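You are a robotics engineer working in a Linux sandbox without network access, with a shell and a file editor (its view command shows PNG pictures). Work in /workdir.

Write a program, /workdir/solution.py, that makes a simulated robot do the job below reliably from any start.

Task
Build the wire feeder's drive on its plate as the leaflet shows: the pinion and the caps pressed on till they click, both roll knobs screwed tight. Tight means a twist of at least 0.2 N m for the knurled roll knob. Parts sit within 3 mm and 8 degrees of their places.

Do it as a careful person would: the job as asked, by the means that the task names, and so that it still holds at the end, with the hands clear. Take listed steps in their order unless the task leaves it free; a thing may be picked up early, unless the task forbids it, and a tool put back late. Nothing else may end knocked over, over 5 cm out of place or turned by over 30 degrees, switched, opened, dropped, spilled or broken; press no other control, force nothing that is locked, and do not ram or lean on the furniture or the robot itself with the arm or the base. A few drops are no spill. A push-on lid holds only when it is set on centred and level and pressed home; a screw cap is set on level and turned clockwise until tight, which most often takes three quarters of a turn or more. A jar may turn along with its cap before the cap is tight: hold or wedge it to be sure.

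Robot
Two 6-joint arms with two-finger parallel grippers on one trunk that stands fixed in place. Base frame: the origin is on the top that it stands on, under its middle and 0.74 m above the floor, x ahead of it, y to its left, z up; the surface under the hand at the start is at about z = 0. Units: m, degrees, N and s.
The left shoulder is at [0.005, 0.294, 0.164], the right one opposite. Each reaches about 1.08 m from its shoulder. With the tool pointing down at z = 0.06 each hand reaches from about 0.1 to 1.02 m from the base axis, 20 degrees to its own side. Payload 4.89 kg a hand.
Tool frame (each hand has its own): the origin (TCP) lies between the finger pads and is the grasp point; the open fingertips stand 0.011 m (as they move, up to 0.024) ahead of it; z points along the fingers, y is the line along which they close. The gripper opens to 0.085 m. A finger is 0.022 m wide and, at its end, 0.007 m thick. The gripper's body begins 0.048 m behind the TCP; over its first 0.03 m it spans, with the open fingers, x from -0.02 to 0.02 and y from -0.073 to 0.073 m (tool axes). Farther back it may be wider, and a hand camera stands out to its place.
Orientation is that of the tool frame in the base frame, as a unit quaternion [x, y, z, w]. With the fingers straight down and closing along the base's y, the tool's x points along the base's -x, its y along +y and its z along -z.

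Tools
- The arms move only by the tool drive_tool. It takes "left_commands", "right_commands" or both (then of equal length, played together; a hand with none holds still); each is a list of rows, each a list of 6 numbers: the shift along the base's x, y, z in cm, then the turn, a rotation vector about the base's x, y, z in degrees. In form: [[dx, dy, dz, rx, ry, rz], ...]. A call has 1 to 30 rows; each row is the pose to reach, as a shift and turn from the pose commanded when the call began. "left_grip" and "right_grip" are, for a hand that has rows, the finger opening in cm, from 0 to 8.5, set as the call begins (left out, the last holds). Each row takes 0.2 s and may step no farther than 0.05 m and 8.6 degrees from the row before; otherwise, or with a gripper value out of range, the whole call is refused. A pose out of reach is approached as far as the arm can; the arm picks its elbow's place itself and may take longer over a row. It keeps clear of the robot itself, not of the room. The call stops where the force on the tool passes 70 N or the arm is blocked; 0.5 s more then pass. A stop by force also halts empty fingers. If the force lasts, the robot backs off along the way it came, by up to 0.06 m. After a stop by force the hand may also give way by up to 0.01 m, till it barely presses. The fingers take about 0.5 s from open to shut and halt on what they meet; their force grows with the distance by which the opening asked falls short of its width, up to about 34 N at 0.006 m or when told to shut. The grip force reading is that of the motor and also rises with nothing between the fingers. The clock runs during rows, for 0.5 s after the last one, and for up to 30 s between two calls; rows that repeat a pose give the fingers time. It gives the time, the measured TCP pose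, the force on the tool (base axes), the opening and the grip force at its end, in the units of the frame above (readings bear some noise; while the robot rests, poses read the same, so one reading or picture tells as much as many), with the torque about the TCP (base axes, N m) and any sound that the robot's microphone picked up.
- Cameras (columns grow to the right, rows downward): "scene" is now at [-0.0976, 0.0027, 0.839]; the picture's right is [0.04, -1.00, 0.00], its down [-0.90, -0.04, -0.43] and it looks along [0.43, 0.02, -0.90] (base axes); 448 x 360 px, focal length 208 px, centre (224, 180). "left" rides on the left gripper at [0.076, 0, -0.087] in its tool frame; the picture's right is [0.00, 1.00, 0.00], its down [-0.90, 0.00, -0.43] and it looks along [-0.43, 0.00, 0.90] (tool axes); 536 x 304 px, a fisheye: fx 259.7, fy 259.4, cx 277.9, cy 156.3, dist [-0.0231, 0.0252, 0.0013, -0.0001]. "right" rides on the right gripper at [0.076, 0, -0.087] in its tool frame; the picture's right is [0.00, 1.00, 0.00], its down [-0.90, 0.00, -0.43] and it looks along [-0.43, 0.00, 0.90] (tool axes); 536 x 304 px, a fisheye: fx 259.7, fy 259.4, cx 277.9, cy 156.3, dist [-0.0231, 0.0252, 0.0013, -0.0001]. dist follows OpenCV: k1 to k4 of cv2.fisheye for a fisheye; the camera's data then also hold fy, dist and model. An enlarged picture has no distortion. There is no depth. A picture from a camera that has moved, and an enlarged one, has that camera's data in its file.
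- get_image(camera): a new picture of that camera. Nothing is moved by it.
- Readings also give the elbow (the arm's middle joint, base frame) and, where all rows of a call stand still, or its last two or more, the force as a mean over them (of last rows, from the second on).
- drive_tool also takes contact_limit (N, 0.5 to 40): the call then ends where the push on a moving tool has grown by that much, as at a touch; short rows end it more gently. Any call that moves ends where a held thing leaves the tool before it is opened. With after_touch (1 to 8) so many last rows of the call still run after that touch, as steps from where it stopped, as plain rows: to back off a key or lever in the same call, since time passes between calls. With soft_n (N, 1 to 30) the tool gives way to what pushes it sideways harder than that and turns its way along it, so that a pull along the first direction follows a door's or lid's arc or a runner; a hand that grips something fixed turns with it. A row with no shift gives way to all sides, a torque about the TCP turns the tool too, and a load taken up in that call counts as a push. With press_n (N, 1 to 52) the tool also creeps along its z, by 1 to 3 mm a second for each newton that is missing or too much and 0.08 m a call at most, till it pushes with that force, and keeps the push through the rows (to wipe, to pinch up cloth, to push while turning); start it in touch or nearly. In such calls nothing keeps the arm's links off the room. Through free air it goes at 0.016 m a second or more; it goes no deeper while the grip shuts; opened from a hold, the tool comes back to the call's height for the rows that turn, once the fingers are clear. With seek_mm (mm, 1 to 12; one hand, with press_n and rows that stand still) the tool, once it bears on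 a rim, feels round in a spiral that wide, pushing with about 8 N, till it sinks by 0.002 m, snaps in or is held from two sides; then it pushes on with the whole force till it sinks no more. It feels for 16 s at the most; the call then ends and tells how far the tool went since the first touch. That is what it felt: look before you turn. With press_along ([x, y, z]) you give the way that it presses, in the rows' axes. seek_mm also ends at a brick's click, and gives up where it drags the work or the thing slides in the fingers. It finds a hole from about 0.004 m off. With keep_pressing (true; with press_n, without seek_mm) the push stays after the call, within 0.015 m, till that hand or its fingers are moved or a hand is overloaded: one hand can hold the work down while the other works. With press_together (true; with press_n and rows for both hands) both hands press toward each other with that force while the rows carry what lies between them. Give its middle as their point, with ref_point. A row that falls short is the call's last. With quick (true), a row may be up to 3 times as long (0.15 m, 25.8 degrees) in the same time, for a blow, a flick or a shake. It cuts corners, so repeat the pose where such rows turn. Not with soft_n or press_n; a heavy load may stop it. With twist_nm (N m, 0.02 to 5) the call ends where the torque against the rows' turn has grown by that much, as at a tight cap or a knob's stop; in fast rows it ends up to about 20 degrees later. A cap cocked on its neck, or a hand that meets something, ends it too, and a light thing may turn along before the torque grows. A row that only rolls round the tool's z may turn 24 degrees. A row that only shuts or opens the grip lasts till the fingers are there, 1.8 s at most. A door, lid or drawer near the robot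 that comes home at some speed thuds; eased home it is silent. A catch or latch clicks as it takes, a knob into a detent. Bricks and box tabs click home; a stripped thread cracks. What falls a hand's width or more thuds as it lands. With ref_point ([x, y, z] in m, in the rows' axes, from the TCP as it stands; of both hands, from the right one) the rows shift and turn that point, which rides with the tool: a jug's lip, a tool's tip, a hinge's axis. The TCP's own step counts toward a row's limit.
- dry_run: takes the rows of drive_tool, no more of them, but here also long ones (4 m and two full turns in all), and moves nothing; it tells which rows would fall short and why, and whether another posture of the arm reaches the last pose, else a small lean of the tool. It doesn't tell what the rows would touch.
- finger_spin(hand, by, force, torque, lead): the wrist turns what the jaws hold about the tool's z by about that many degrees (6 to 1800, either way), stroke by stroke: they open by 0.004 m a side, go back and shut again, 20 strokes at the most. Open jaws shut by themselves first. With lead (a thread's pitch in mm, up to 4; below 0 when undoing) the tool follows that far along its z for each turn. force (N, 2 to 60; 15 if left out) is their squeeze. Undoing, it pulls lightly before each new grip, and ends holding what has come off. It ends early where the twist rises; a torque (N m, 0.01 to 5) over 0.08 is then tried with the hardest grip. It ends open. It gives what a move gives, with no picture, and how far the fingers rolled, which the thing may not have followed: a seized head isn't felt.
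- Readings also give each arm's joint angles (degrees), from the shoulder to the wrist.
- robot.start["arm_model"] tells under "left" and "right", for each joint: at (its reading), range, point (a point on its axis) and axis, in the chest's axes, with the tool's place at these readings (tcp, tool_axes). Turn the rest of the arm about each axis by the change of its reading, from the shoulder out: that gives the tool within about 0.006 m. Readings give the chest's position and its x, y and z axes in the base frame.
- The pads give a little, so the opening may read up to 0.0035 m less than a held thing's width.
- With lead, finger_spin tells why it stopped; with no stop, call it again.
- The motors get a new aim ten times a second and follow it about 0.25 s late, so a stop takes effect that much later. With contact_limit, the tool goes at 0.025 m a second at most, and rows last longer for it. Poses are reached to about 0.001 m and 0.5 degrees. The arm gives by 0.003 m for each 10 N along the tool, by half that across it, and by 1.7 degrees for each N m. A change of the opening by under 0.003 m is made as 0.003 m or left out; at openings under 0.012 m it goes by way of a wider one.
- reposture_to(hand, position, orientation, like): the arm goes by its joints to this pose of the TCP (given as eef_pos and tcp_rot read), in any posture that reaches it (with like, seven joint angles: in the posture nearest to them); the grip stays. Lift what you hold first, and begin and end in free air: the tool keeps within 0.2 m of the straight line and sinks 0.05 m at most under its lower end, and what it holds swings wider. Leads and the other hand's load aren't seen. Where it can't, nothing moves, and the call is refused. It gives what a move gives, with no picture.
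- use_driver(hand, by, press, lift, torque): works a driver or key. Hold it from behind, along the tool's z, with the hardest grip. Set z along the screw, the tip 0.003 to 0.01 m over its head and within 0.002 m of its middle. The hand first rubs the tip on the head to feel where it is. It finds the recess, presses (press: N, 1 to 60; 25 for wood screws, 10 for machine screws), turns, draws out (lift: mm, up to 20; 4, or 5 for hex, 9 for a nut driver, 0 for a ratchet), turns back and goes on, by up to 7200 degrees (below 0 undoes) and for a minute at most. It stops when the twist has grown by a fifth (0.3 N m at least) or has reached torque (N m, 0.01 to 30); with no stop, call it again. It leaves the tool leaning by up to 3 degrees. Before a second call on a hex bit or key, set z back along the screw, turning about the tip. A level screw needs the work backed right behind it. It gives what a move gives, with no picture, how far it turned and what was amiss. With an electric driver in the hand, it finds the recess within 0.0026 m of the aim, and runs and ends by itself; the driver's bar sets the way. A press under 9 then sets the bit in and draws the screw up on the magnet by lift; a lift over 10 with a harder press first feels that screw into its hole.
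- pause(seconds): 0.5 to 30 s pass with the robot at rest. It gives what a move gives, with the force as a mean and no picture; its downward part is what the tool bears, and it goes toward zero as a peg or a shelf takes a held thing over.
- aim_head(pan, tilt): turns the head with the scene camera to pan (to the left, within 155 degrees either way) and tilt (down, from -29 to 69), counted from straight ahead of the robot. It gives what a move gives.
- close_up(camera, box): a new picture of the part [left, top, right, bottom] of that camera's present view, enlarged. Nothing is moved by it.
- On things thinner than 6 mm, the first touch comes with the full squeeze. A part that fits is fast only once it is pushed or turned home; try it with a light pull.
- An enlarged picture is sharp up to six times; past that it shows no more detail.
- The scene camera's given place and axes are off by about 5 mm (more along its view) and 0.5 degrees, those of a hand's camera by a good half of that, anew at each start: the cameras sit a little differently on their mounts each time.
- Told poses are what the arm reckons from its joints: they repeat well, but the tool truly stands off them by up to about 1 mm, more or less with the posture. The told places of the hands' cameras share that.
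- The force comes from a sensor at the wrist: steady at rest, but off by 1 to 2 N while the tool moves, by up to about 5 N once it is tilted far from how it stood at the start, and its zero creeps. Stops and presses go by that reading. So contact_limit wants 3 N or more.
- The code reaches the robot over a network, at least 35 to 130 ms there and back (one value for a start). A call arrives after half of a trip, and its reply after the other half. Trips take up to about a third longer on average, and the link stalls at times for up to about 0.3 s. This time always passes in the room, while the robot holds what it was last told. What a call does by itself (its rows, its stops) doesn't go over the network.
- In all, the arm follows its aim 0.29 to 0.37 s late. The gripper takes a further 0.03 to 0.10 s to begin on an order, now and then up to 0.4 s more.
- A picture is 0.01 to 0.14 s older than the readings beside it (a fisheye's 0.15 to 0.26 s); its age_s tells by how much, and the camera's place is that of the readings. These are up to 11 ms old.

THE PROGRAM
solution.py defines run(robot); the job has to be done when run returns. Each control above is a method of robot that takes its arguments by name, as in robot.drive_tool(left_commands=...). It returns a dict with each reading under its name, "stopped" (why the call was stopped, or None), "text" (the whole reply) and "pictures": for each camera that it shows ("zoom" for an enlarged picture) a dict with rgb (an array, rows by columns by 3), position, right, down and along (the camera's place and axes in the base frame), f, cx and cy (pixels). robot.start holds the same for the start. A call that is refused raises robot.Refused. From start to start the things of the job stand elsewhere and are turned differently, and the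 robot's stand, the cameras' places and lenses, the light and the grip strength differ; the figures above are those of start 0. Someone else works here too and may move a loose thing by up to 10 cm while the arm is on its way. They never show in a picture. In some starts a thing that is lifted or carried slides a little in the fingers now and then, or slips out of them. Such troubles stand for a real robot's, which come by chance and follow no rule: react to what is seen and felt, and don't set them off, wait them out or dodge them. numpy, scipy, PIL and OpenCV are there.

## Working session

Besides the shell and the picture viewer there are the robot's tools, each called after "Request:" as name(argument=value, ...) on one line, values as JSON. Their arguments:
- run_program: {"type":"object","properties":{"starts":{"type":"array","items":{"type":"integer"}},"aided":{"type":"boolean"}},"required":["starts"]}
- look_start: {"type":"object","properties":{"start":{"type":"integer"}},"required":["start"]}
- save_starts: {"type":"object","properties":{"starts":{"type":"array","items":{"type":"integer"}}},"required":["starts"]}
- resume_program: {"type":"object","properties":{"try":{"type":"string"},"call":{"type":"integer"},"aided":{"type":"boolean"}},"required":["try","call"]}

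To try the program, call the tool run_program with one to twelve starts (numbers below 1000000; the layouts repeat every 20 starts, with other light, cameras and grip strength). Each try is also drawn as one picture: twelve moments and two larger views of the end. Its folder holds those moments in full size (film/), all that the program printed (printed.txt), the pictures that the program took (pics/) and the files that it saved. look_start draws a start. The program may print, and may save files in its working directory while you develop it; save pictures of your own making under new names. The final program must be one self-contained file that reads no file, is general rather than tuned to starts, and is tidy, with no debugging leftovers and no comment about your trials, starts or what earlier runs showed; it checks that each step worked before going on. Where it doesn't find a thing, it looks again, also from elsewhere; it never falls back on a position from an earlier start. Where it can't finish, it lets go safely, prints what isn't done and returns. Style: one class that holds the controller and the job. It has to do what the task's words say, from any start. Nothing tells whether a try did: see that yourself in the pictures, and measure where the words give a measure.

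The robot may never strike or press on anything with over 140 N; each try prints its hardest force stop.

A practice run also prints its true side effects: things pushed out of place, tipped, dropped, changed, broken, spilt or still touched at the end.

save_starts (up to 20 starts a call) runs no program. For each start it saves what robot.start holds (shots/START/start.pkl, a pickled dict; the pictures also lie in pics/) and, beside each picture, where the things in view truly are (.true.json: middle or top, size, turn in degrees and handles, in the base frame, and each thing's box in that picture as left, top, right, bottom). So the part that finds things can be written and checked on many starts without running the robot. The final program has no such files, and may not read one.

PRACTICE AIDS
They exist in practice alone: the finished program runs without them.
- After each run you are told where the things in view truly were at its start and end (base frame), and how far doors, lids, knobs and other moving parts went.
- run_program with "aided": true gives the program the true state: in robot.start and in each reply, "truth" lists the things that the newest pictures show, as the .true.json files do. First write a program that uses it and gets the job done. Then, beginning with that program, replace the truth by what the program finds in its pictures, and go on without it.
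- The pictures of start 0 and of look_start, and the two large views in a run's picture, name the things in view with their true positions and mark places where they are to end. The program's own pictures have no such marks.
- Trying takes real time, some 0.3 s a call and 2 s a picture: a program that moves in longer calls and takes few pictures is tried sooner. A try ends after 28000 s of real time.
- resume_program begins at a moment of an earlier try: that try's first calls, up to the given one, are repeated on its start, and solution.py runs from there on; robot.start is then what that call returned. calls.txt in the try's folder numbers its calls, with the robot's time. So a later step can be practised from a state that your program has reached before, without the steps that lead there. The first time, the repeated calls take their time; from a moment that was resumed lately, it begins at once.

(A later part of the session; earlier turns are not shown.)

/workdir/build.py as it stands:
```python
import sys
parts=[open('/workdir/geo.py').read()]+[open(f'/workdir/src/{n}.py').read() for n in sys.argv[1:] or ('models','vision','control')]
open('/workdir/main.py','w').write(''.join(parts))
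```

```bash
cd /workdir && python build.py && sed -n 1,560p main.py
```

```text
from contextlib import suppress
from functools import lru_cache
from itertools import product
from types import SimpleNamespace as Record

import cv2
import numpy as np
from scipy.ndimage import maximum_filter1d
from scipy.spatial.distance import cdist
from scipy.spatial.transform import Rotation

MM = 0.001


def pose(position=(0, 0, 0), rotation=None):
    matrix = np.eye(4)
    matrix[:3, 3] = position
    if rotation is not None:
        matrix[:3, :3] = rotation
    return matrix


def turn(axis, degrees):
    return cv2.Rodrigues(np.eye(3)["xyz".index(axis)] * np.radians(degrees))[0]


def flat(x, y, z, yaw=0.0):
    return pose((x, y, z), turn("z", yaw))


def yaw_of(frame):
    return np.degrees(np.arctan2(frame[1, 0], frame[0, 0]))


def moved(frame, points):
    return np.asarray(points, float) @ frame[:3, :3].T + frame[:3, 3]


def inverse(frame):
    return pose(-frame[:3, :3].T @ frame[:3, 3], frame[:3, :3].T)


def spun(frame, yaws, about=(0, 0, 0)):
    """The frame, turned by each yaw round the vertical through one of its points."""
    pivot = moved(frame, about)
    return [flat(*pivot, yaw) @ pose(-pivot) @ frame for yaw in yaws]


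def nudged(frame, step):
    """The frame after a shift (m) and a turn (rad), both in its own axes."""
    return frame @ pose(step[:3], cv2.Rodrigues(step[3:])[0])


def unit(vectors):
    return vectors / (np.linalg.norm(vectors, axis=-1, keepdims=True) + 1e-12)


def loft(*rings):
    """A convex solid through parallel rings of corners (mm), with its faces and edges."""
    rings = np.array(rings, float) * MM
    corners, ahead = rings.reshape(-1, 3), np.roll(rings, -1, 1)
    middle = corners.mean(0)
    sides = unit(np.cross((ahead - rings)[1:], np.diff(rings, axis=0)))
    sides *= np.sign(np.sum(sides * (rings[:-1] - middle), 2, keepdims=True))
    cap = np.broadcast_to(unit(rings[-1].mean(0) - rings[0].mean(0)), rings[:1].shape)
    bands = np.concatenate([-cap, sides, cap])
    edges = np.concatenate([np.stack([rings[:-1], rings[1:], sides, np.roll(sides, 1, 1)], 2),
                            np.stack([rings, ahead, bands[:-1], bands[1:]], 2)]).reshape(-1, 4, 3)
    normals = np.vstack([sides.reshape(-1, 3), -cap[0, 0], cap[0, 0]])
    return [Record(edges=edges, normals=normals, offsets=(corners @ normals.T).max(0), corners=corners,
                   middle=middle, radius=np.linalg.norm(corners - middle, axis=1).max())]


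def ring(centre, radius, axis=2, count=36):
    angles = np.arange(count) * 2 * np.pi / count
    circle = np.stack([np.cos(angles), np.sin(angles), 0 * angles], 1) * radius
    return np.roll(circle, axis + 1, 1) + centre


def post(x, y, *profile):
    """An upright solid of revolution through (height, radius) pairs."""
    return loft(*[ring((x, y, z), radius, count=36 if profile[0][1] > 7 else 20) for z, radius in profile])


def rod(axis, height, *profile):
    """A lying solid of revolution along x or y through (place, radius) pairs."""
    return loft(*[ring(np.eye(3)[axis] * place + (0, 0, height), radius, axis, 20) for place, radius in profile])


def rectangle(x0, x1, y0, y1, z, inset=0.0):
    return [(x0 + inset, y0 + inset, z), (x1 - inset, y0 + inset, z), (x1 - inset, y1 - inset, z),
            (x0 + inset, y1 - inset, z)]


def block(x0, x1, y0, y1, z0, z1):
    return loft(rectangle(x0, x1, y0, y1, z0), rectangle(x0, x1, y0, y1, z1))


def bores(radius, *centres, axis=2):
    """The rims of holes: edges without a solid."""
    rims = [ring(centre, radius, axis, 24) * MM for centre in centres]
    out = np.broadcast_to(np.eye(3)[axis], rims[0].shape)
    return [Record(edges=np.stack([rim, np.roll(rim, -1, 0), out, -out], 1), normals=None) for rim in rims]


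def toothed(foot, top, radius, depth, teeth):
    """A wheel as the wavy outlines of its faces round a core that hides what lies behind it."""
    angles = np.arange(teeth * 6) * np.pi / (3 * teeth)
    reach = (radius + depth / 2 * np.cos(teeth * angles)) * MM
    pieces = post(0, 0, (foot, radius - depth / 2), (top, radius - depth / 2))
    pieces[0].edges = pieces[0].edges[:0]
    for z, sign in ((top, 1.0), (foot, -1.0)):
        rim = np.stack([reach * np.cos(angles), reach * np.sin(angles), 0 * angles + z * MM], 1)
        faces = np.broadcast_to((0, 0, sign), rim.shape), unit(rim * (1, 1, 0))
        pieces.append(Record(edges=np.stack([rim, np.roll(rim, -1, 0), *faces], 1), normals=None))
    return pieces


def shape(pieces, spacing):
    """Solids plus points sampled along all their edges."""
    edges = np.concatenate([piece.edges for piece in pieces])
    span = edges[:, 1] - edges[:, 0]
    lengths = np.linalg.norm(span, axis=1) / (spacing * MM)
    counts = np.maximum(1, np.round(lengths)).astype(int)
    index = np.repeat(np.arange(len(edges)), counts)
    share = np.concatenate([(np.arange(n) + 0.5) / n for n in counts])
    faces = edges[index, 2:]
    return Record(solids=[piece for piece in pieces if piece.normals is not None],
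                  points=edges[index, 0] + span[index] * share[:, None], tangents=unit(span[index]), faces=faces,
                  lengths=(lengths / counts)[index], crease=np.sum(faces[:, 0] * faces[:, 1], 1) < 0.8)


def hidden(points, eye, bodies, margin=-0.25 * MM):
    """Which points are hidden from the eye by the (shape, pose) bodies."""
    result = np.zeros(len(points), bool)
    for body, frame in bodies:
        back = inverse(frame)
        start, end = moved(back, points), moved(back, eye)
        ray = end - start
        length2 = np.sum(ray * ray, 1)
        for solid in body.solids:
            share = np.clip(np.sum((solid.middle - start) * ray, 1) / length2, 0, 1)
            gap = np.linalg.norm(start + ray * share[:, None] - solid.middle, axis=1)
            near = np.flatnonzero((gap < solid.radius + margin) & ~result)
            if len(near):
                room = solid.offsets + margin - start[near] @ solid.normals.T
                rate = ray[near] @ solid.normals.T
                crossing = room / np.where(np.abs(rate) < 1e-12, 1e-12, rate)
                enters = np.where(rate <= -1e-12, crossing, 0).max(1)
                leaves = np.where(rate > -1e-12, crossing, 1).min(1)
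                result[near] = enters < leaves
    return result


def view_of(picture):
    frame = pose(picture["position"], np.array([picture["right"], picture["down"], picture["along"]]).T)
    frame[:3, :3] = Rotation.from_matrix(frame[:3, :3]).as_matrix()
    lens = np.array(picture["dist"]) if picture.get("model") == "fisheye" else None
    return Record(frame=frame, focal=np.array([picture["f"], picture.get("fy", picture["f"])]),
                  centre=np.array([picture["cx"], picture["cy"]]) - 0.5, lens=lens,
                  rgb=np.asarray(picture["rgb"]), robot=[], cache={})


def pixels(view, points, frame=None):
    local = moved(inverse(view.frame if frame is None else frame), points)
    plane = local[..., :2] / np.maximum(local[..., 2:], 1e-3)
    if view.lens is not None:
        radius = np.linalg.norm(plane, axis=-1, keepdims=True) + 1e-12
        angle = np.arctan(radius)
        plane = plane / radius * angle * np.polyval(np.r_[view.lens[::-1], 1], angle ** 2)
    return plane * view.focal + view.centre


def landing(view, places, height):
    """Where the rays through these pixels of an enlarged picture reach that height."""
    plane = (places - view.centre) / view.focal
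    rays = np.concatenate([plane, np.ones_like(plane[..., :1])], -1) @ view.frame[:3, :3].T
    return view.frame[:3, 3] + rays * (height - view.frame[2, 3]) / np.minimum(rays[..., 2:], -1e-3)


def coarser(view, point, size):
    """The view, shrunk till a pixel covers that size (m) at the point."""
    factor = min(1.0, pixel_size(view, point) / size)
    rgb = cv2.resize(view.rgb, None, fx=factor, fy=factor, interpolation=cv2.INTER_AREA)
    return Record(frame=view.frame, focal=view.focal * factor, centre=(view.centre + 0.5) * factor - 0.5, lens=None,
                  rgb=rgb, robot=view.robot, cache={}, source=view)


def silhouette(view, bodies, near=0.02):
    mask = np.zeros(view.rgb.shape[:2], np.uint8)
    for body, frame in bodies:
        for solid in body.solids:
            corners = moved(inverse(view.frame) @ frame, solid.corners)
            ahead, behind = corners[corners[:, 2] > near], corners[corners[:, 2] <= near, None]
            cuts = behind + (ahead - behind) * (near - behind[..., 2:]) / (ahead - behind)[..., 2:]
            if len(ahead):
                places = pixels(view, np.vstack([ahead, cuts.reshape(-1, 3)]), pose())
                cv2.fillConvexPoly(mask, cv2.convexHull(np.round(places * 4).astype(np.int32)), 1, shift=2)
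    return mask > 0


def inside(view, places, border=3):
    height, width = view.rgb.shape[:2]
    return np.all((places > border) & (places < (width - 1 - border, height - 1 - border)), -1)


def sample(image, places):
    places = np.ascontiguousarray(places, np.float32)
    return cv2.remap(image, places, None, cv2.INTER_LINEAR, borderMode=cv2.BORDER_REPLICATE)


def toned(view, blur):
    """The picture, blurred, on a scale on which dark and bright edges count alike."""
    if blur not in view.cache:
        view.cache[blur] = cv2.GaussianBlur(np.log(view.rgb.astype(np.float32) + 25), (0, 0), blur)
    return view.cache[blur]


def contour(view, body, frame, others=()):
    """Indices of the body's edge points that the view should show, evenly spread in the picture."""
    eye = view.frame[:3, 3]
    sight = unit(moved(inverse(frame), eye) - body.points)
    facing = np.einsum("nkj,nj->nk", body.faces, sight) > 0
    index = np.flatnonzero((facing[:, 0] != facing[:, 1]) | (body.crease & facing[:, 0]))
    lengths = body.lengths[index] * np.sqrt(1.001 - np.sum(body.tangents[index] * sight[index], 1) ** 2)
    index = index[np.diff(np.floor(np.cumsum(lengths)), prepend=0) > 0]
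    index = index[inside(view, pixels(view, moved(frame, body.points[index])))]
    index = index[~hidden(moved(frame, body.points[index]), eye, [(body, frame)])]
    return index[~hidden(moved(frame, body.points[index]), eye, [*others, *view.robot], 0.8 * MM)]


def edge_axes(view, body, frame, index):
    """Pixels of edge points, with the edge's direction and normal in the picture."""
    places = pixels(view, moved(frame, body.points[index]))
    along = unit(pixels(view, moved(frame, body.points[index] + body.tangents[index] * 0.1 * MM)) - places)
    return places, along, along[:, ::-1] * (1, -1)


def pixel_size(view, point):
    return np.linalg.norm(point - view.frame[:3, 3]) / view.focal[0]


def find_edges(view, body, frame, reach, others=()):
    """For each visible edge point, the best picture edge within reach (m) across it."""
    index = contour(view, body, frame, others)
    if len(index) < 4:
        return None
    places, along, across = edge_axes(view, body, frame, index)
    size = pixel_size(view, moved(frame, body.points[index].mean(0)))
    half = int(max(3, np.ceil(reach / size)))
    steps, taps = np.arange(-half - 1, half + 2), np.linspace(-1, 1, 5) * max(1.0, 0.7 * MM / size)
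    grid = places[:, None] + across[:, None] * steps[:, None]
    profile = np.mean([sample(toned(view, 1.0), grid + along[:, None] * tap) for tap in taps], 0)
    slope = np.linalg.norm(profile[:, 2:] - profile[:, :-2], axis=2)
    peak = (slope[:, 1:-1] >= slope[:, 2:]) & (slope[:, 1:-1] > slope[:, :-2])
    merit = np.sqrt(slope[:, 1:-1]) * peak * np.exp(-0.5 * (steps[2:-2] / (0.7 * half)) ** 2)
    best, rows = merit.argmax(1) + 1, np.arange(len(index))
    before, top, after = (slope[rows, best + k] for k in (-1, 0, 1))
    offset = steps[best + 1] + np.clip(0.5 * (before - after) / (before - 2 * top + after - 1e-9), -1, 1)
    weight = top ** 2 / (top ** 2 + 0.06 ** 2) * (merit.max(1) > 0)
    return Record(view=view, index=index, points=body.points[index], across=across, weight=weight, size=size,
                  found=places + across * offset[:, None])


def misfit(match, frame, camera=None):
    """How far (m) the model's edges lie from the matched picture edges."""
    places = pixels(match.view, moved(frame, match.points), camera)
    return np.sum((places - match.found) * match.across, 1) * match.size


def solve(residuals, weights, start, spread, noise):
    """Robust least squares that keeps each unknown within about its spread of zero."""
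    values, spread = np.array(start, float), np.asarray(spread, float)
    base = residuals(values)
    slopes = np.stack([(residuals(values + 1e-6 * row) - base) / 1e-6 for row in np.eye(len(values))], 1) * spread
    change = np.zeros(len(values))
    for widen in (4, 3, 2, 1.5, 1, 1, 1, 1):
        error = base + slopes @ change
        gain = weights / (1 + (error / (noise * widen)) ** 2) ** 2 / (4 * noise) ** 2
        normal = slopes.T @ (slopes * gain[:, None]) + np.eye(len(values))
        change -= np.linalg.solve(normal, slopes.T @ (gain * error) + values / spread + change)
    return values + change * spread


def edge_field(view, blur):
    """Per pixel, the edge direction as a doubled angle, of length near 1 where there is a clear edge."""
    if ("field", blur) not in view.cache:
        image = toned(view, blur)
        gx, gy = (cv2.Sobel(image, cv2.CV_32F, *order) * blur / 8 for order in ((1, 0), (0, 1)))
        xx, yy, xy = (gx * gx).sum(2), (gy * gy).sum(2), (gx * gy).sum(2)
        view.cache["field", blur] = np.dstack([xx - yy, 2 * xy]) / (xx + yy + 0.03 ** 2)[..., None]
    return view.cache["field", blur]


def agreement(view, blur, places, across):
    field = sample(edge_field(view, blur), places)
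    return field[..., 0] * (across[:, 0] ** 2 - across[:, 1] ** 2) + field[..., 1] * 2 * across[:, 0] * across[:, 1]


def search(view, body, trials, reach, step, others=(), axes=np.eye(3)[:2]):
    """The pose, among the trial poses shifted along the axes within reach, whose edges agree best with the picture."""
    blur = float(np.clip(round(0.6 * step / pixel_size(view, trials[0][:3, 3])), 1, 8))
    line = np.arange(-round(reach / step), round(reach / step) + 1) * step
    shifts = np.stack(np.meshgrid(*[line] * len(axes)), -1).reshape(-1, len(axes))
    shifts = shifts[np.linalg.norm(shifts, axis=1) <= reach + step / 2]
    best, best_score = trials[0], 0.0
    for trial in trials:
        index = contour(view, body, trial, others)
        if len(index) < 16:
            continue
        index = index[np.linspace(0, len(index) - 1, min(len(index), 300)).astype(int)]
        places, _, across = edge_axes(view, body, trial, index)
        points = moved(trial, body.points[index])
        slopes = np.array([pixels(view, points + axis * MM) - places for axis in axes]) / MM
        scores = agreement(view, blur, places + np.tensordot(shifts, slopes, 1), across).mean(1)
        if scores.max() > best_score:
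            best, best_score = pose(shifts[scores.argmax()] @ axes) @ trial, scores.max()
    return best, best_score


def fit(views, body, frame, spread, reaches, others=(), basis=None):
    """Refines a pose on the pictures' edges; spread (mm, degrees, in the basis) tells how far off it may be."""
    basis = pose(frame[:3, 3]) if basis is None else basis
    relative = inverse(basis) @ frame
    spread, values = np.r_[np.array(spread[:3]) * MM, np.radians(spread[3:])] + 1e-7, np.zeros(6)

    def residuals(step):
        return np.concatenate([misfit(match, nudged(basis, step) @ relative) for match in matches])

    for reach in reaches:
        matches = [find_edges(view, body, nudged(basis, values) @ relative, reach * MM, others) for view in views]
        if not all(matches):
            return frame, 0.0
        weights, size = np.concatenate([match.weight for match in matches]), matches[0].size
        values = solve(residuals, weights, values, spread, max(0.2 * reach * MM, 0.15 * MM, 0.5 * size))
    close = np.abs(residuals(values)) < max(0.45 * MM, 0.8 * size)
    return nudged(basis, values) @ relative, float(np.mean(close * weights))


def distance(points, bodies, least=0.02):
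    """A lower bound, up to least, on the distance from the points to the bodies; below zero where they cut in."""
    for body, frame in bodies:
        local = moved(inverse(frame), points)
        for solid in body.solids:
            near = local[np.linalg.norm(local - solid.middle, axis=1) < solid.radius + least]
            if len(near):
                least = min(least, (near @ solid.normals.T - solid.offsets).max(1).min())
    return least


def pocket(x, y, half_x, half_y):
    wall = [(0, 0), (3.05, 0), (3.05, 5), (1.45, 5), (0, 2.5)]
    pieces = []
    for side in (1, -1):
        pieces += loft(*[[(x + side * (half_x + out), y + end * (half_y + 3.05), z) for out, z in wall]
                         for end in (1, -1)])
        pieces += loft(*[[(x + end * half_x, y + side * (half_y + out), z) for out, z in wall] for end in (1, -1)])
    return pieces


def pin(x, y, foot, top, radius, lead, tip):
    return post(x, y, (foot, radius), (top - lead, radius), (top, tip))


def plate_shape():
    rounding = ((-10, 1.5), (-9.55, 0.45), (-8.5, 0), (-1.5, 0), (-0.45, 0.45), (0, 1.5))
    pieces = loft(*[rectangle(-101.1, 101.1, -80.9, 80.9, z, inset) for z, inset in rounding])
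    pieces += pin(0, MOTOR_Y, 0, 19.9, 4.95, 2.3, 3.5) + pocket(0, WIRE_Y, 14.25, 6.3)
    for side in (1, -1):
        pieces += pin(side * SHAFT[0], SHAFT[1], 0, 24.2, 4.95, 2.5, 4)
        pieces += pin(side * SHAFT[0], SHAFT[1], 24.2, 32.35, 4, 1.75, 2.95)
        pieces += pin(side * PIVOT[0], PIVOT[1], 0, 32.85, 4.95, 2.3, 3.5)
        pieces += pin(side * STOP[0], STOP[1], 0, 11.95, 2.97, 1.6, 1.95)
        pieces += pocket(side * GUIDE_X, WIRE_Y, 11.28, 8.28)
        pieces += pocket(side * TENSIONER[0], TENSIONER[1], 9.3, 12.25)
    return shape(pieces, 2.0)


def disc(radius, foot, top, hole):
    return post(0, 0, (foot, radius), (top, radius)) + bores(hole, (0, 0, top), (0, 0, foot))


def cap(radius, hole):
    return post(0, 0, (0, radius), (11.8, radius), (13.2, 0.6 * radius), (14, 0.15 * radius)) + bores(hole, (0, 0, 0))


def nosed_guide():
    return (block(-10.75, 10.75, -7.8, 7.8, 0, 25.8) + rod(0, 17, (10.75, 4.9), (15, 4.9), (26, 2.2))
            + bores(1.5, (-10.75, 0, 17), axis=0))


def tensioner():
    return (block(-8.8, 8.8, -11.8, 11.8, 0, 23.8) + rod(1, 11.9, (-25, 3.3), (-23, 5), (-11.8, 5))
            + rod(1, 11.9, (11.8, 3.4), (16.8, 3.4)) + rod(1, 11.9, (16.8, 9.7), (17.8, 10.2), (29.3, 10.2), (30.8, 9.1)))


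def lever(side):
    """A pressure arm, with its origin under the roll's axle."""
    pieces = post(0, 0, (0, 11.4), (10, 11.4)) + pin(0, 0, 10, 32.85, 4, 2.3, 2.8)
    for centre, top, hole in ((PIVOT, 23.25, 5.27), (STOP, 19.2, 3.87)):
        end = np.subtract(centre, AXLE) * (side, 1)
        across = unit(end)[::-1] * (7.35, -7.35)
        pieces += post(*end, (0, 9.9), (top, 9.9)) + bores(hole, (*end, top), (*end, 0))
        pieces += loft(*[[(*corner, z) for corner in (across, end + across, end - across, -across)] for z in (0, 8.95)])
    return pieces


def lever_grips(side):
    pivot, stop = (np.subtract(centre, AXLE) * (side, 1) for centre in (PIVOT, STOP))
    return [grip(8, 14, (0, 0, 22)), grip(20, 11.5, (*pivot, 15)), grip(20, 10.5, (*stop, 13))]


def grip(width, tips, centre, closing=None):
    """Where to hold a part (mm): its width there, the fingertips' height, and for flat sides the closing line."""
    return Record(width=width * MM, tips=np.r_[centre[:2], tips] * MM, centre=np.array(centre) * MM, closing=closing)


def attitudes(step, symmetry, steepest):
    """Ways in which a fallen part may lie, about step degrees apart, whatever its yaw."""
    return [turn("y", tilt) @ turn("z", roll) for tilt in np.linspace(0, steepest, round(90 / step) * steepest // 90 + 1)
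            for roll in np.arange(0, symmetry or 1, 90 / max(0.25, round(90 * np.sin(np.radians(tilt)) / step)))]


def kind(name, pieces, palette, spot, grips, symmetry=None, fastening=None, detail=None, teeth=1, two_faced=False):
    """A kind of part.

    palette gives the least share of its colours in a picture, and spot (mm) the middle and radius of the first one.
    symmetry is the turn after which it is the same, None for a round one; detail is its shape with the teeth.
    """
    body = shape(pieces, 1.2)
    corners = np.vstack([solid.corners for solid in body.solids])
    middle = (corners.min(0) + corners.max(0)) / 2
    radius = np.linalg.norm(corners - middle, axis=1).max()
    core = np.vstack([0.6 * solid.corners + 0.4 * solid.middle for solid in body.solids])
    step = min(18, 0.7 / radius)
    return Record(name=name, body=body, looks=[body] + ([shape(detail, 1.2)] if detail else []), teeth=teeth,
                  palette=palette, spot=np.array(spot[:3]) * MM, spot_radius=spot[3] * MM, grips=grips,
                  symmetry=symmetry, fastening=fastening, corners=corners, core=core, middle=middle, radius=radius,
                  step=step, two_faced=two_faced, attitudes=attitudes(step, symmetry, 90 if two_faced else 180))


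def seat(part, x, y, z, entry, yaw=0):
    """A part's place on the plate; entry is how high above it the part first meets its pin or pocket (mm)."""
    where = "" if x == 0 or part.name.split()[0] in ("left", "right", "inlet", "outlet") else "left " if x < 0 else "right "
    return Record(kind=part, name=where + part.name, frame=flat(x * MM, y * MM, z * MM, yaw), entry=entry * MM)


def tip_reach(opening):
    """How far the fingertips stand ahead of the TCP at this opening."""
    return np.sqrt(0.0575 ** 2 - (opening / 2 - 0.0057) ** 2) - 0.033


@lru_cache(None)
def hand_shape(opening_mm):
    """The hand in the tool frame; its hull is a cloud of points that takes in the camera too."""
    half, tip = opening_mm / 2, tip_reach(opening_mm * MM) / MM
    fingers, rest = [], []
    for side in (1, -1):
        for x, inner, outer, low, high in ((11.2, 0, 7.5, 0, 38), (11.2, 7, 13.5, 5.5, 42)):
            fingers += block(-x, x, side * (half + inner), side * (half + outer), tip - high, tip - low)
        fingers += loft(rectangle(-15, 15, side * (half + 1), side * (half + 15), tip - 38),
                        rectangle(-16, 16, side * (half + 1), side * (half + 32), tip - 45))
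        rest += loft(rectangle(-16, 16, side * (half + 1), side * (half + 32), tip - 45),
                     rectangle(-20, 20, side * 5, side * 71, tip - 85))
        rest += block(-20, 20, 0, side * 71, -100, tip - 85)
    rest += loft(*[ring((0, 0, z), 43, count=12) for z in (-200, -100)]) + block(-55, -28, -17, 17, -125, -84)
    hand = shape(fingers + rest, 50)
    hand.hull = np.vstack([shape(fingers, 2.5).points, shape(rest + block(62, 99, -22, 22, -122, -84), 8).points])
    return hand


def upper_arm_shape(side, elbow):
    """An arm from its shoulder to its elbow (mm ahead and up), in a frame that turns with the first joint."""
    pieces = loft(ring((0, -side * 138, 164), 64), ring((elbow[0], -side * 138, elbow[1]), 64))
    for ahead, up in ((0, 164), elbow):
        pieces += loft(ring((ahead, side * 60, up), 68, 1), ring((ahead, -side * 212, up), 68, 1))
    return shape(pieces, 50)


# The plate's frame (mm): origin in the middle of its top, x along the wire, y toward the leaflet.
PLATE_HEIGHT, ASSEMBLY_HEIGHT, PLATE_HALF = 66 * MM, 108 * MM, np.array([101.1, 80.9]) * MM
MOTOR_Y, WIRE_Y, GUIDE_X = -50.0, -8.37, 79.33
SHAFT, AXLE, PIVOT = (37.67, -28.2), (37.7, 11.4), (17.85, 43.15)
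STOP, TENSIONER = (81.3, 25.35), (81.35, 61.1)
PLATE = plate_shape()
PLATE_STAND = shape(block(-97, 97, -77, 77, -66, -10) + block(-115, 115, 46, 66, -66, -59)
                    + block(-115, 115, -66, -46, -66, -59), 20)

# The bench reaches equally far to both sides of the plate, and a wall stands past its left end.
BENCH = np.array([(-0.01, -0.62), (0.72, 0.62)])
TABLE = shape(block(-500, 1000, -900, 900, -50, -1.5), 500)
WALL = shape(block(-500, 1000, 680, 900, 0, 1000), 500)
ARM_FOOT = shape(post(0, 0, (0, 78), (25, 78), (90, 64)) + post(0, 0, (90, 64), (235, 64)), 50)
MAST = shape(post(0, 0, (0, 49), (82, 49)) + block(-110, 64, -30, 30, 82, 122)
             + loft(ring((0, 0, 122), 21), ring((-55, 0, 500), 21)), 20)
LEAFLET = shape(loft(*[[(x, 0.5045 * along + 0.86 * back, 0.8634 * along - 0.5 * back)
                        for x, along in ((-211, 1), (211, 1), (211, 302), (-211, 302))] for back in (0, 3)]), 4)
LEAFLET_STAND = shape(loft(rectangle(-211, 211, 0, 300, 0), rectangle(-211, 211, 152, 300, 261)), 100)

# Logarithms of red and blue over green, less those of the table top.
HUES = {"table": (0, 0), "pale": (-0.04, 0.11), "black": (-0.04, 0.11), "brass": (0.2, -0.6), "yellow": (0.11, -1.1),
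        "copper": (0.45, -0.32), "red": (0.8, 0.05), "green": (-0.5, -0.18), "blue": (-0.5, 0.75)}
LABEL = {colour: index for index, colour in enumerate(HUES)}

GUIDE_GRIPS = [grip(16, 12, (0, 0, 15), 90), grip(37, 10, (7.6, 0, 15), 0)]
HUB = post(0, 0, (10, 10.85), (21.65, 10.85)) + bores(5.3, (0, 0, 21.65), (0, 0, 0))
NECK = post(0, 0, (0, 8.6), (4.5, 8.6)) + bores(4.27, (0, 0, 17.8), (0, 0, 0))
PINION = kind("motor pinion", post(0, 0, (0, 23.2), (10, 23.2)) + HUB, {"brass": 0.08, "pale": 0}, (0, 0, 18, 10),
              [grip(22, 11.5, (0, 0, 17)), grip(47, 2.5, (0, 0, 5))], fastening="press",
              detail=toothed(0, 10, 23.2, 1.8, 36) + HUB, teeth=36)
GEAR = kind("roll gear", disc(19.7, 0, 10, 5.27), {"black": 0.6}, (0, 0, 7, 19), [grip(39, 2.5, (0, 0, 5))],
            detail=toothed(0, 10, 19.7, 1.8, 30) + bores(5.27, (0, 0, 10), (0, 0, 0)), teeth=30, two_faced=True)
INLET = kind("inlet guide", nosed_guide(), {"pale": 0.6}, (2, 0, 14, 11), GUIDE_GRIPS, 360)
CENTRE = kind("centre guide", block(-13.6, 13.6, -5.8, 5.8, 0, 26.7) + bores(1.5, (-13.6, 0, 17), (13.6, 0, 17), axis=0),
              {"brass": 0.4}, (0, 0, 13, 10), [grip(12, 13, (0, 0, 15), 90), grip(28, 13, (0, 0, 15), 0)], 180)
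QUARTER_TURNS = [pose(CENTRE.middle, turn("y", angle)) @ pose(-CENTRE.middle) for angle in (0, 90, 180, 270)]
OUTLET = kind("outlet guide", nosed_guide(), {"copper": 0.5}, (2, 0, 14, 11), GUIDE_GRIPS, 360)
LEFT_ARM = kind("left pressure arm", lever(-1), {"green": 0.5}, (-7, 14, 8, 24), lever_grips(-1), 360)
RIGHT_ARM = kind("right pressure arm", lever(1), {"green": 0.5}, (7, 14, 8, 24), lever_grips(1), 360)
SPRING = kind("spring tensioner", tensioner(), {"red": 0.12, "black": 0.2}, (0, 24, 12, 8),
              [grip(18, 9, (0, 0, 12), 0), grip(56, 6, (0, 3, 12), 90), grip(21, 6, (0, 24, 12), 0)], 360, two_faced=True)
FEED_ROLL = kind("feed roll", disc(19.25, 0.4, 13.55, 5.27), {"pale": 0.6}, (0, 0, 10, 19),
                 [grip(38.5, 4, (0, 0, 7))], two_faced=True)
PRESSURE_ROLL = kind("pressure roll", disc(19, 0.3, 13.55, 4.27), {"brass": 0.16}, (0, 0, 8, 19),
                     [grip(38, 5.5, (0, 0, 7))], two_faced=True)
KNOB = kind("roll knob", post(0, 0, (4.5, 13.1), (17.8, 13.1)) + NECK, {"black": 0.6}, (0, 0, 12, 13),
            [grip(27, 6.5, (0, 0, 11))], fastening="screw", detail=toothed(4.5, 17.8, 13.05, 1.2, 12) + NECK, teeth=12)
AXLE_CAP = kind("axle cap", cap(9.87, 4.3), {"yellow": 0.2, "brass": 0}, (0, 0, 8, 10), [grip(20, 2.5, (0, 0, 6))],
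                fastening="press")
PIVOT_CAP = kind("pivot cap", cap(8.4, 5.2), {"blue": 0.5}, (0, 0, 8, 8), [grip(17, 2.5, (0, 0, 6))], fastening="press")
KINDS = [PINION, GEAR, INLET, CENTRE, OUTLET, LEFT_ARM, RIGHT_ARM, SPRING, FEED_ROLL, PRESSURE_ROLL, KNOB, AXLE_CAP,
         PIVOT_CAP]
POCKETED = [INLET, CENTRE, OUTLET, SPRING]

# The leaflet's steps 2 to 11.
SEATS = [seat(PINION, 0, MOTOR_Y, 0, 20),
         *[seat(GEAR, side * SHAFT[0], SHAFT[1], 0, 32.4) for side in (-1, 1)],
         seat(OUTLET, GUIDE_X, WIRE_Y, 0, 5, 180), seat(CENTRE, 0, WIRE_Y, 0, 5), seat(INLET, -GUIDE_X, WIRE_Y, 0, 5),
         seat(LEFT_ARM, -AXLE[0], AXLE[1], 0, 33), seat(RIGHT_ARM, *AXLE, 0, 33),
         *[seat(SPRING, side * TENSIONER[0], TENSIONER[1], 0, 12) for side in (-1, 1)],
         *[seat(FEED_ROLL, side * SHAFT[0], SHAFT[1], 10, 22.4) for side in (-1, 1)],
         *[seat(PRESSURE_ROLL, side * AXLE[0], AXLE[1], 10, 23) for side in (-1, 1)],
         *[seat(KNOB, side * SHAFT[0], SHAFT[1], 24, 8.4) for side in (-1, 1)],
         *[seat(AXLE_CAP, side * AXLE[0], AXLE[1], 24, 9) for side in (-1, 1)],
         *[seat(PIVOT_CAP, side * PIVOT[0], PIVOT[1], 24, 9) for side in (-1, 1)]]


def colour_labels(view):
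    """For each pixel, the colour of HUES that it is nearest to, against the bare bench round it, lit or in shadow."""
    light = cv2.GaussianBlur(np.log(view.rgb.astype(np.float32) + 8), (0, 0), 0.8)
    light -= np.median(light[view.bench], 0)
    bare = (view.bench & ~grown(sharp_pixels(view), 6)).astype(np.float32)
    around = cv2.GaussianBlur(light * bare[..., None], (0, 0), 18) / (cv2.GaussianBlur(bare, (0, 0), 18) + 0.03)[..., None]
    light -= around - around.mean(2, keepdims=True) / 2
    hue = light[..., (0, 2)] - light[..., 1:2]
    labels = np.linalg.norm(hue[..., None, :] - list(HUES.values()), axis=-1).argmin(-1)
    labels[(labels <= LABEL["pale"]) & (light.mean(2) < np.where(labels == LABEL["pale"], -0.45, -0.9))] = LABEL["black"]
    return labels
```

```bash
cd /workdir && sed -n 560,800p main.py
```

```text
def likeness(labels, colour):
    """How far each label counts as this colour: white and steel take on the hue of the bench that lights them."""
    return (labels == LABEL[colour]) + 0.4 * (colour == "pale") * (labels == LABEL["table"])


def grown(mask, by):
    return cv2.dilate(mask.astype(np.uint8), None, iterations=int(by)) > 0


def on_mask(view, mask, points):
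    places = pixels(view, points)
    within = inside(view, places)
    columns, rows = np.round(places * within[:, None]).astype(int).T
    return within & mask[rows, columns]


def shown(view, free, part_kind, frame):
    """The share of a part that falls on the free pixels of a view."""
    return on_mask(view, free, moved(frame, part_kind.body.points)).mean()


def colour_support(view, free, part_kind, frame):
    """From 0 to 1, how well the colours in and round the part's outline suit its kind."""
    mask = silhouette(view, [(part_kind.body, frame)])
    inner, outer = ~grown(~mask, 1) & free, grown(mask, 5) & ~grown(mask, 2) & free
    if min(inner.sum(), outer.sum()) < 10 or shown(view, free, part_kind, frame) < 0.75:
        return 0.0
    labels, own = view.labels[inner], [LABEL[colour] for colour in part_kind.palette]
    foreign = np.mean((labels >= LABEL["brass"]) & ~np.isin(labels, own))
    spill = view.labels[outer] == own[0]
    if own[0] < LABEL["brass"]:
        foreign *= 2
        spill = 0.6 * spill * (np.abs(toned(view, 1.0)[outer, 1] - np.median(toned(view, 1.0)[inner, 1])) < 0.15)
    enough = min(1, *((likeness(labels, colour).mean() + 0.01) / (least + 0.01) for colour, least in part_kind.palette.items()))
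    return enough ** 1.5 * (1 - spill.mean()) * np.clip(1.4 - 2 * foreign, 0, 1)


def peaks(mask, radius):
    """The pixels round which a patch of about that radius (pixels) has much of the mask."""
    density = cv2.GaussianBlur(mask.astype(np.float32), (0, 0), 0.6 * radius)
    rows, columns = np.nonzero((density == cv2.dilate(density, None, iterations=int(radius))) & (density > 0.14))
    return np.stack([columns, rows], 1)[np.argsort(-density[rows, columns])]


def over_plate(plate, points, margin):
    return np.all(np.abs(moved(inverse(plate), points)[..., :2]) < PLATE_HALF + margin, -1)


def middle_of(part):
    return moved(part.frame, part.kind.middle)


def close_to(part, point, within):
    return np.linalg.norm(middle_of(part) - point) < within


def standing(part):
    """Whether a part stands on the bench the right way up."""
    return part.frame[2, 2] > np.cos(np.radians(9)) and abs(part.frame[2, 3]) < 0.004


def clash(part, other):
    gap = np.linalg.norm(middle_of(part) - middle_of(other))
    if gap > part.kind.radius + other.kind.radius:
        return False
    return (gap < (0.024 if part.kind is other.kind else 0.012)
            or distance(moved(part.frame, part.kind.body.points), [(other.kind.body, other.frame)]) < -2.5 * MM)


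def distinct(parts, eye=None):
    """The parts, without those that stand where an earlier one does or, seen from the eye, in line with it."""
    def in_line(part, other):
        return eye is not None and np.linalg.norm(np.cross(middle_of(other) - eye, unit(middle_of(part) - eye))) < 0.012

    kept = []
    for part in parts:
        if not any(in_line(part, other) or clash(part, other) for other in kept):
            kept.append(part)
    return kept


def trials_round(part_kind, frame, body, play):
    """Turns of a part that a fine search has to try: within its play (degrees) either way, or across one tooth."""
    if part_kind.symmetry:
        return spun(frame, np.arange(-(play // 2), play // 2 + 1) * 2, part_kind.middle)
    return [frame @ flat(0, 0, 0, step * 72 / part_kind.teeth) for step in range(1 if body is part_kind.body else 5)]


def snapped(view, part_kind, frame, reach, play, others):
    """The pose near this one at which a part agrees best with the picture's edges, and how well it does."""
    return max((search(view, body, trials_round(part_kind, frame, body, play), reach, 0.0007, others)
                for body in part_kind.looks), key=lambda result: result[1])


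def bench_pixels(view, bench):
    """The pixels of an enlarged picture that look toward the bench, past the robot."""
    ground = landing(view, np.moveaxis(np.indices(view.rgb.shape[:2])[::-1], 0, -1), 0) - bench
    on_bench = np.all((ground[..., :2] > BENCH[0]) & (ground[..., :2] < BENCH[1]), -1)
    return on_bench & ~grown(silhouette(view, view.robot), 1)


def sharp_pixels(view):
    return np.linalg.norm(edge_field(view, 1.0), axis=2) > 0.6


def outline_masks(view, bodies):
    """For each of eight directions, the pixels near which an edge of the bodies runs about that way."""
    masks = np.zeros((8, *view.rgb.shape[:2]), bool)
    for body, frame in bodies:
        if len(index := contour(view, body, frame)):
            places, _, across = edge_axes(view, body, frame, index)
            masks[(direction(across) + [[-1], [0], [1]]) % 8, *np.round(places).astype(int).T[::-1]] = True
    return np.array([grown(mask, 2) for mask in masks])


def direction(across):
    return np.round(np.arctan2(*across.T) * 8 / np.pi).astype(int) % 8


def spot_standing(view, screens):
    """Guesses at the parts that stand on the bench."""
    size = pixel_size(view, landing(view, view.centre, 0))
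    busy = view.bench & grown(sharp_pixels(view), 0.007 / size)
    for part_kind in KINDS:
        halves = np.array_split(np.arange(0, part_kind.symmetry or 1, min(15, 0.36 / part_kind.radius)),
                                4 if part_kind.symmetry else 1)
        for place in peaks(busy * likeness(view.labels, next(iter(part_kind.palette))), part_kind.spot_radius / size)[:8]:
            start = pose(landing(view, place, part_kind.spot[2]) - part_kind.spot)
            rough = [search(view, part_kind.body, spun(start, yaws, part_kind.spot), 0.004 + 0.6 * part_kind.spot_radius,
                            0.002, screens) for yaws in halves]
            for frame, score in rough:
                if score > max(0.15, 0.75 * max(score for _, score in rough)):
                    frame, score = snapped(view, part_kind, frame, 0.002, 6, screens)
                    yield Record(kind=part_kind, frame=frame, score=score * colour_support(view, view.bench, part_kind, frame))


def fallen_score(view, part_kind, frame, screens=()):
    """From 0 to 1, how well a view shows a part with this pose by other edges than those of the assembly."""
    match, eye = find_edges(view, part_kind.body, frame, 2 * MM), view.frame[:3, 3]
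    if match is None:
        return 0.0
    points = moved(frame, match.points)
    columns, rows = np.round(pixels(view, points)).astype(int).T
    fresh = ~view.outlines[direction(match.across), rows, columns] & ~hidden(points, eye, screens, 0.0)
    sharp = match.weight * (np.abs(misfit(match, frame)) < 1.3 * match.size)
    # A disc seen edge on is no more than a strip, and strips are everywhere.
    disc_shaped = part_kind.two_faced and not part_kind.symmetry
    telling = min(1.0, 0.55 + abs(frame[:3, 2] @ unit(eye - frame[:3, 3]))) if disc_shaped else 1.0
    return telling * colour_support(view, view.in_sight, part_kind, frame) * (sharp @ fresh) / max(fresh.sum(), len(fresh) / 2)


def refined(views, part_kind, frame):
    """A rough pose, free to tilt, after fitting first the part's plain shape and then its teeth to the views."""
    views = [view.source for view in views]
    for body, reaches in ((part_kind.body, (4, 3, 2)), (part_kind.looks[-1], (1.5, 1.2, 0.8))):
        if body is not part_kind.body:
            frame, _ = search(views[0], body, trials_round(part_kind, frame, body, 0), 0.0014, 0.0007)
        frame, _ = fit(views, body, frame, (3, 3, 3, 8, 8, 8), reaches, (), pose(moved(frame, part_kind.middle)))
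    return frame


def spot_fallen(view, assembly, part_kind):
    """Guesses at parts of one kind that lie in any way, on the bench or on the assembly."""
    size, middle = pixel_size(view, landing(view, view.centre, 0)), part_kind.middle
    own = sum(likeness(view.labels, colour) for colour in part_kind.palette)
    unexplained = own * view.in_sight * grown(sharp_pixels(view) & ~view.outlines.any(0) & grown(own > 0, 1), 0.003 / size)
    places = peaks(unexplained, 0.8 * part_kind.radius / size)
    low, high = landing(view, places, 0.012), landing(view, places, PLATE_HEIGHT + 0.02)
    raised = hidden(low, view.frame[:3, 3], assembly)
    for centre in np.where(raised[:, None], high, low)[~raised | over_plate(assembly[0][1], high, 0.012)][:8]:
        rough = [search(view, part_kind.body,
                        spun(pose(centre, attitude) @ pose(-middle), np.arange(0, 360, part_kind.step), middle),
                        0.004 + min(0.02, 0.75 * part_kind.radius), 0.0025) for attitude in part_kind.attitudes]
        for frame, _ in sorted(rough, key=lambda result: -result[1])[:10]:
            if colour_support(view, view.in_sight, part_kind, frame) > 0.1:
                frame = refined([view], part_kind, frame)
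                yield Record(kind=part_kind, frame=frame, score=fallen_score(view, part_kind, frame))


def cuts_in(part_kind, frame, obstacles):
    return (distance(moved(frame, part_kind.body.points), obstacles) < -2.5 * MM
            or distance(moved(frame, part_kind.core), obstacles) < -0.5 * MM)


def triangulate(views, guess, obstacles):
    """Makes a guess from the first view fit the second one too; it has to rest on the obstacles, not cut into them."""
    part_kind, ray = guess.kind, unit(middle_of(guess) - views[0].frame[:3, 3])
    frame = refined(views, part_kind, search(views[1], part_kind.body, [guess.frame], 0.035, 0.0015, obstacles, ray[None])[0])
    sunk, *ways = (pose((0, 0, lift * MM)) @ frame for lift in (-9, 0, 2, 4))
    ways = [way for way in ways if not cuts_in(part_kind, way, obstacles)]
    if not (ways and cuts_in(part_kind, sunk, obstacles)):
        return Record(kind=part_kind, frame=frame, score=0.0)
    return Record(kind=part_kind, frame=ways[0], score=np.mean([fallen_score(view, part_kind, frame, obstacles) for view in views]))


def bore_contrast(view, frame):
    """How much darker the centre guide's bore is than the place where it would be if the guide were upside down."""
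    end = 13.6 * np.sign(moved(inverse(frame), view.frame[:3, 3])[0])
    places = pixels(view, moved(frame, np.array([ring((end, 0, height), 1, 0, 8) for height in (17, 9.7)]) * MM))
    right, wrong = sample(toned(view, 1.0), places).mean(2).min(1)
    return wrong - right


def locate(view, part_kind, frame, reach, spread, others=(), basis=None, axes=np.eye(3)[:2]):
    """The exact pose of a part that is within reach of this one along the axes, and how well it fits."""
    starts, body, play = [frame], part_kind.looks[-1], 1.5 * spread[5]
    if reach > 2 * MM:
        starts.append(search(coarser(view, frame[:3, 3], 0.7 * MM), part_kind.body,
                             trials_round(part_kind, frame, part_kind.body, play), reach, 1.5 * MM, others, axes)[0])
    starts = [search(view, body, trials_round(part_kind, start, body, play), 2 * MM, 0.5 * MM, others, axes)[0]
              for start in starts]
    return max((fit([view], body, start, spread, (1.2, 0.8, 0.6), others, basis) for start in starts),
               key=lambda result: result[1])


def find_plate(view, reach):
    trials = spun(flat(0.33, 0, PLATE_HEIGHT, -90), np.arange(-36, 37, 3))
    frame, _ = search(view, PLATE, trials, reach, 2 * pixel_size(view, trials[0][:3, 3]))
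    frame, _ = search(view, PLATE, spun(frame, np.arange(-3, 3.1)), 0.008, 0.001)
    return fit([view], PLATE, frame, (5, 5, 0, 0, 0, 2), (3, 2, 2))


def fit_plate(view, frame):
    """The plate in a near view from a camera that may sit well off its given place, most of all along its view."""
    for depth, yaw, reach, step in ((0.004, 2, 0.02, 0.002), (0.0012, 0.7, 0.003, 0.0008)):
        trials = [pose(view.frame[:3, 2] * depth * n) @ trial for n in range(-4, 5) for trial in spun(frame, (-yaw, 0, yaw))]
        frame, _ = search(view, PLATE, trials, reach, step)
    return fit([view], PLATE, frame, (5, 5, 5, 1, 1, 2), (2, 1.5, 1.2, 0.8))


def find_leaflet(view, plate):
    """The leaflet stands behind the plate and faces the same way, more or less."""
    trials = [trial for x in np.arange(-0.24, 0.25, 0.08)
              for trial in spun(plate @ flat(x, 0.19, -PLATE_HEIGHT), np.arange(-24, 25, 2))]
    frame, _ = search(view, LEAFLET, trials, 0.08, 0.004, [(PLATE_STAND, plate)])
    return search(view, LEAFLET, spun(frame, np.arange(-2, 2.1, 0.5)), 0.012, 0.001, [(PLATE_STAND, plate)])[0]


SIDE = {"left": 1, "right": -1}
OTHER = {"left": "right", "right": "left"}
```

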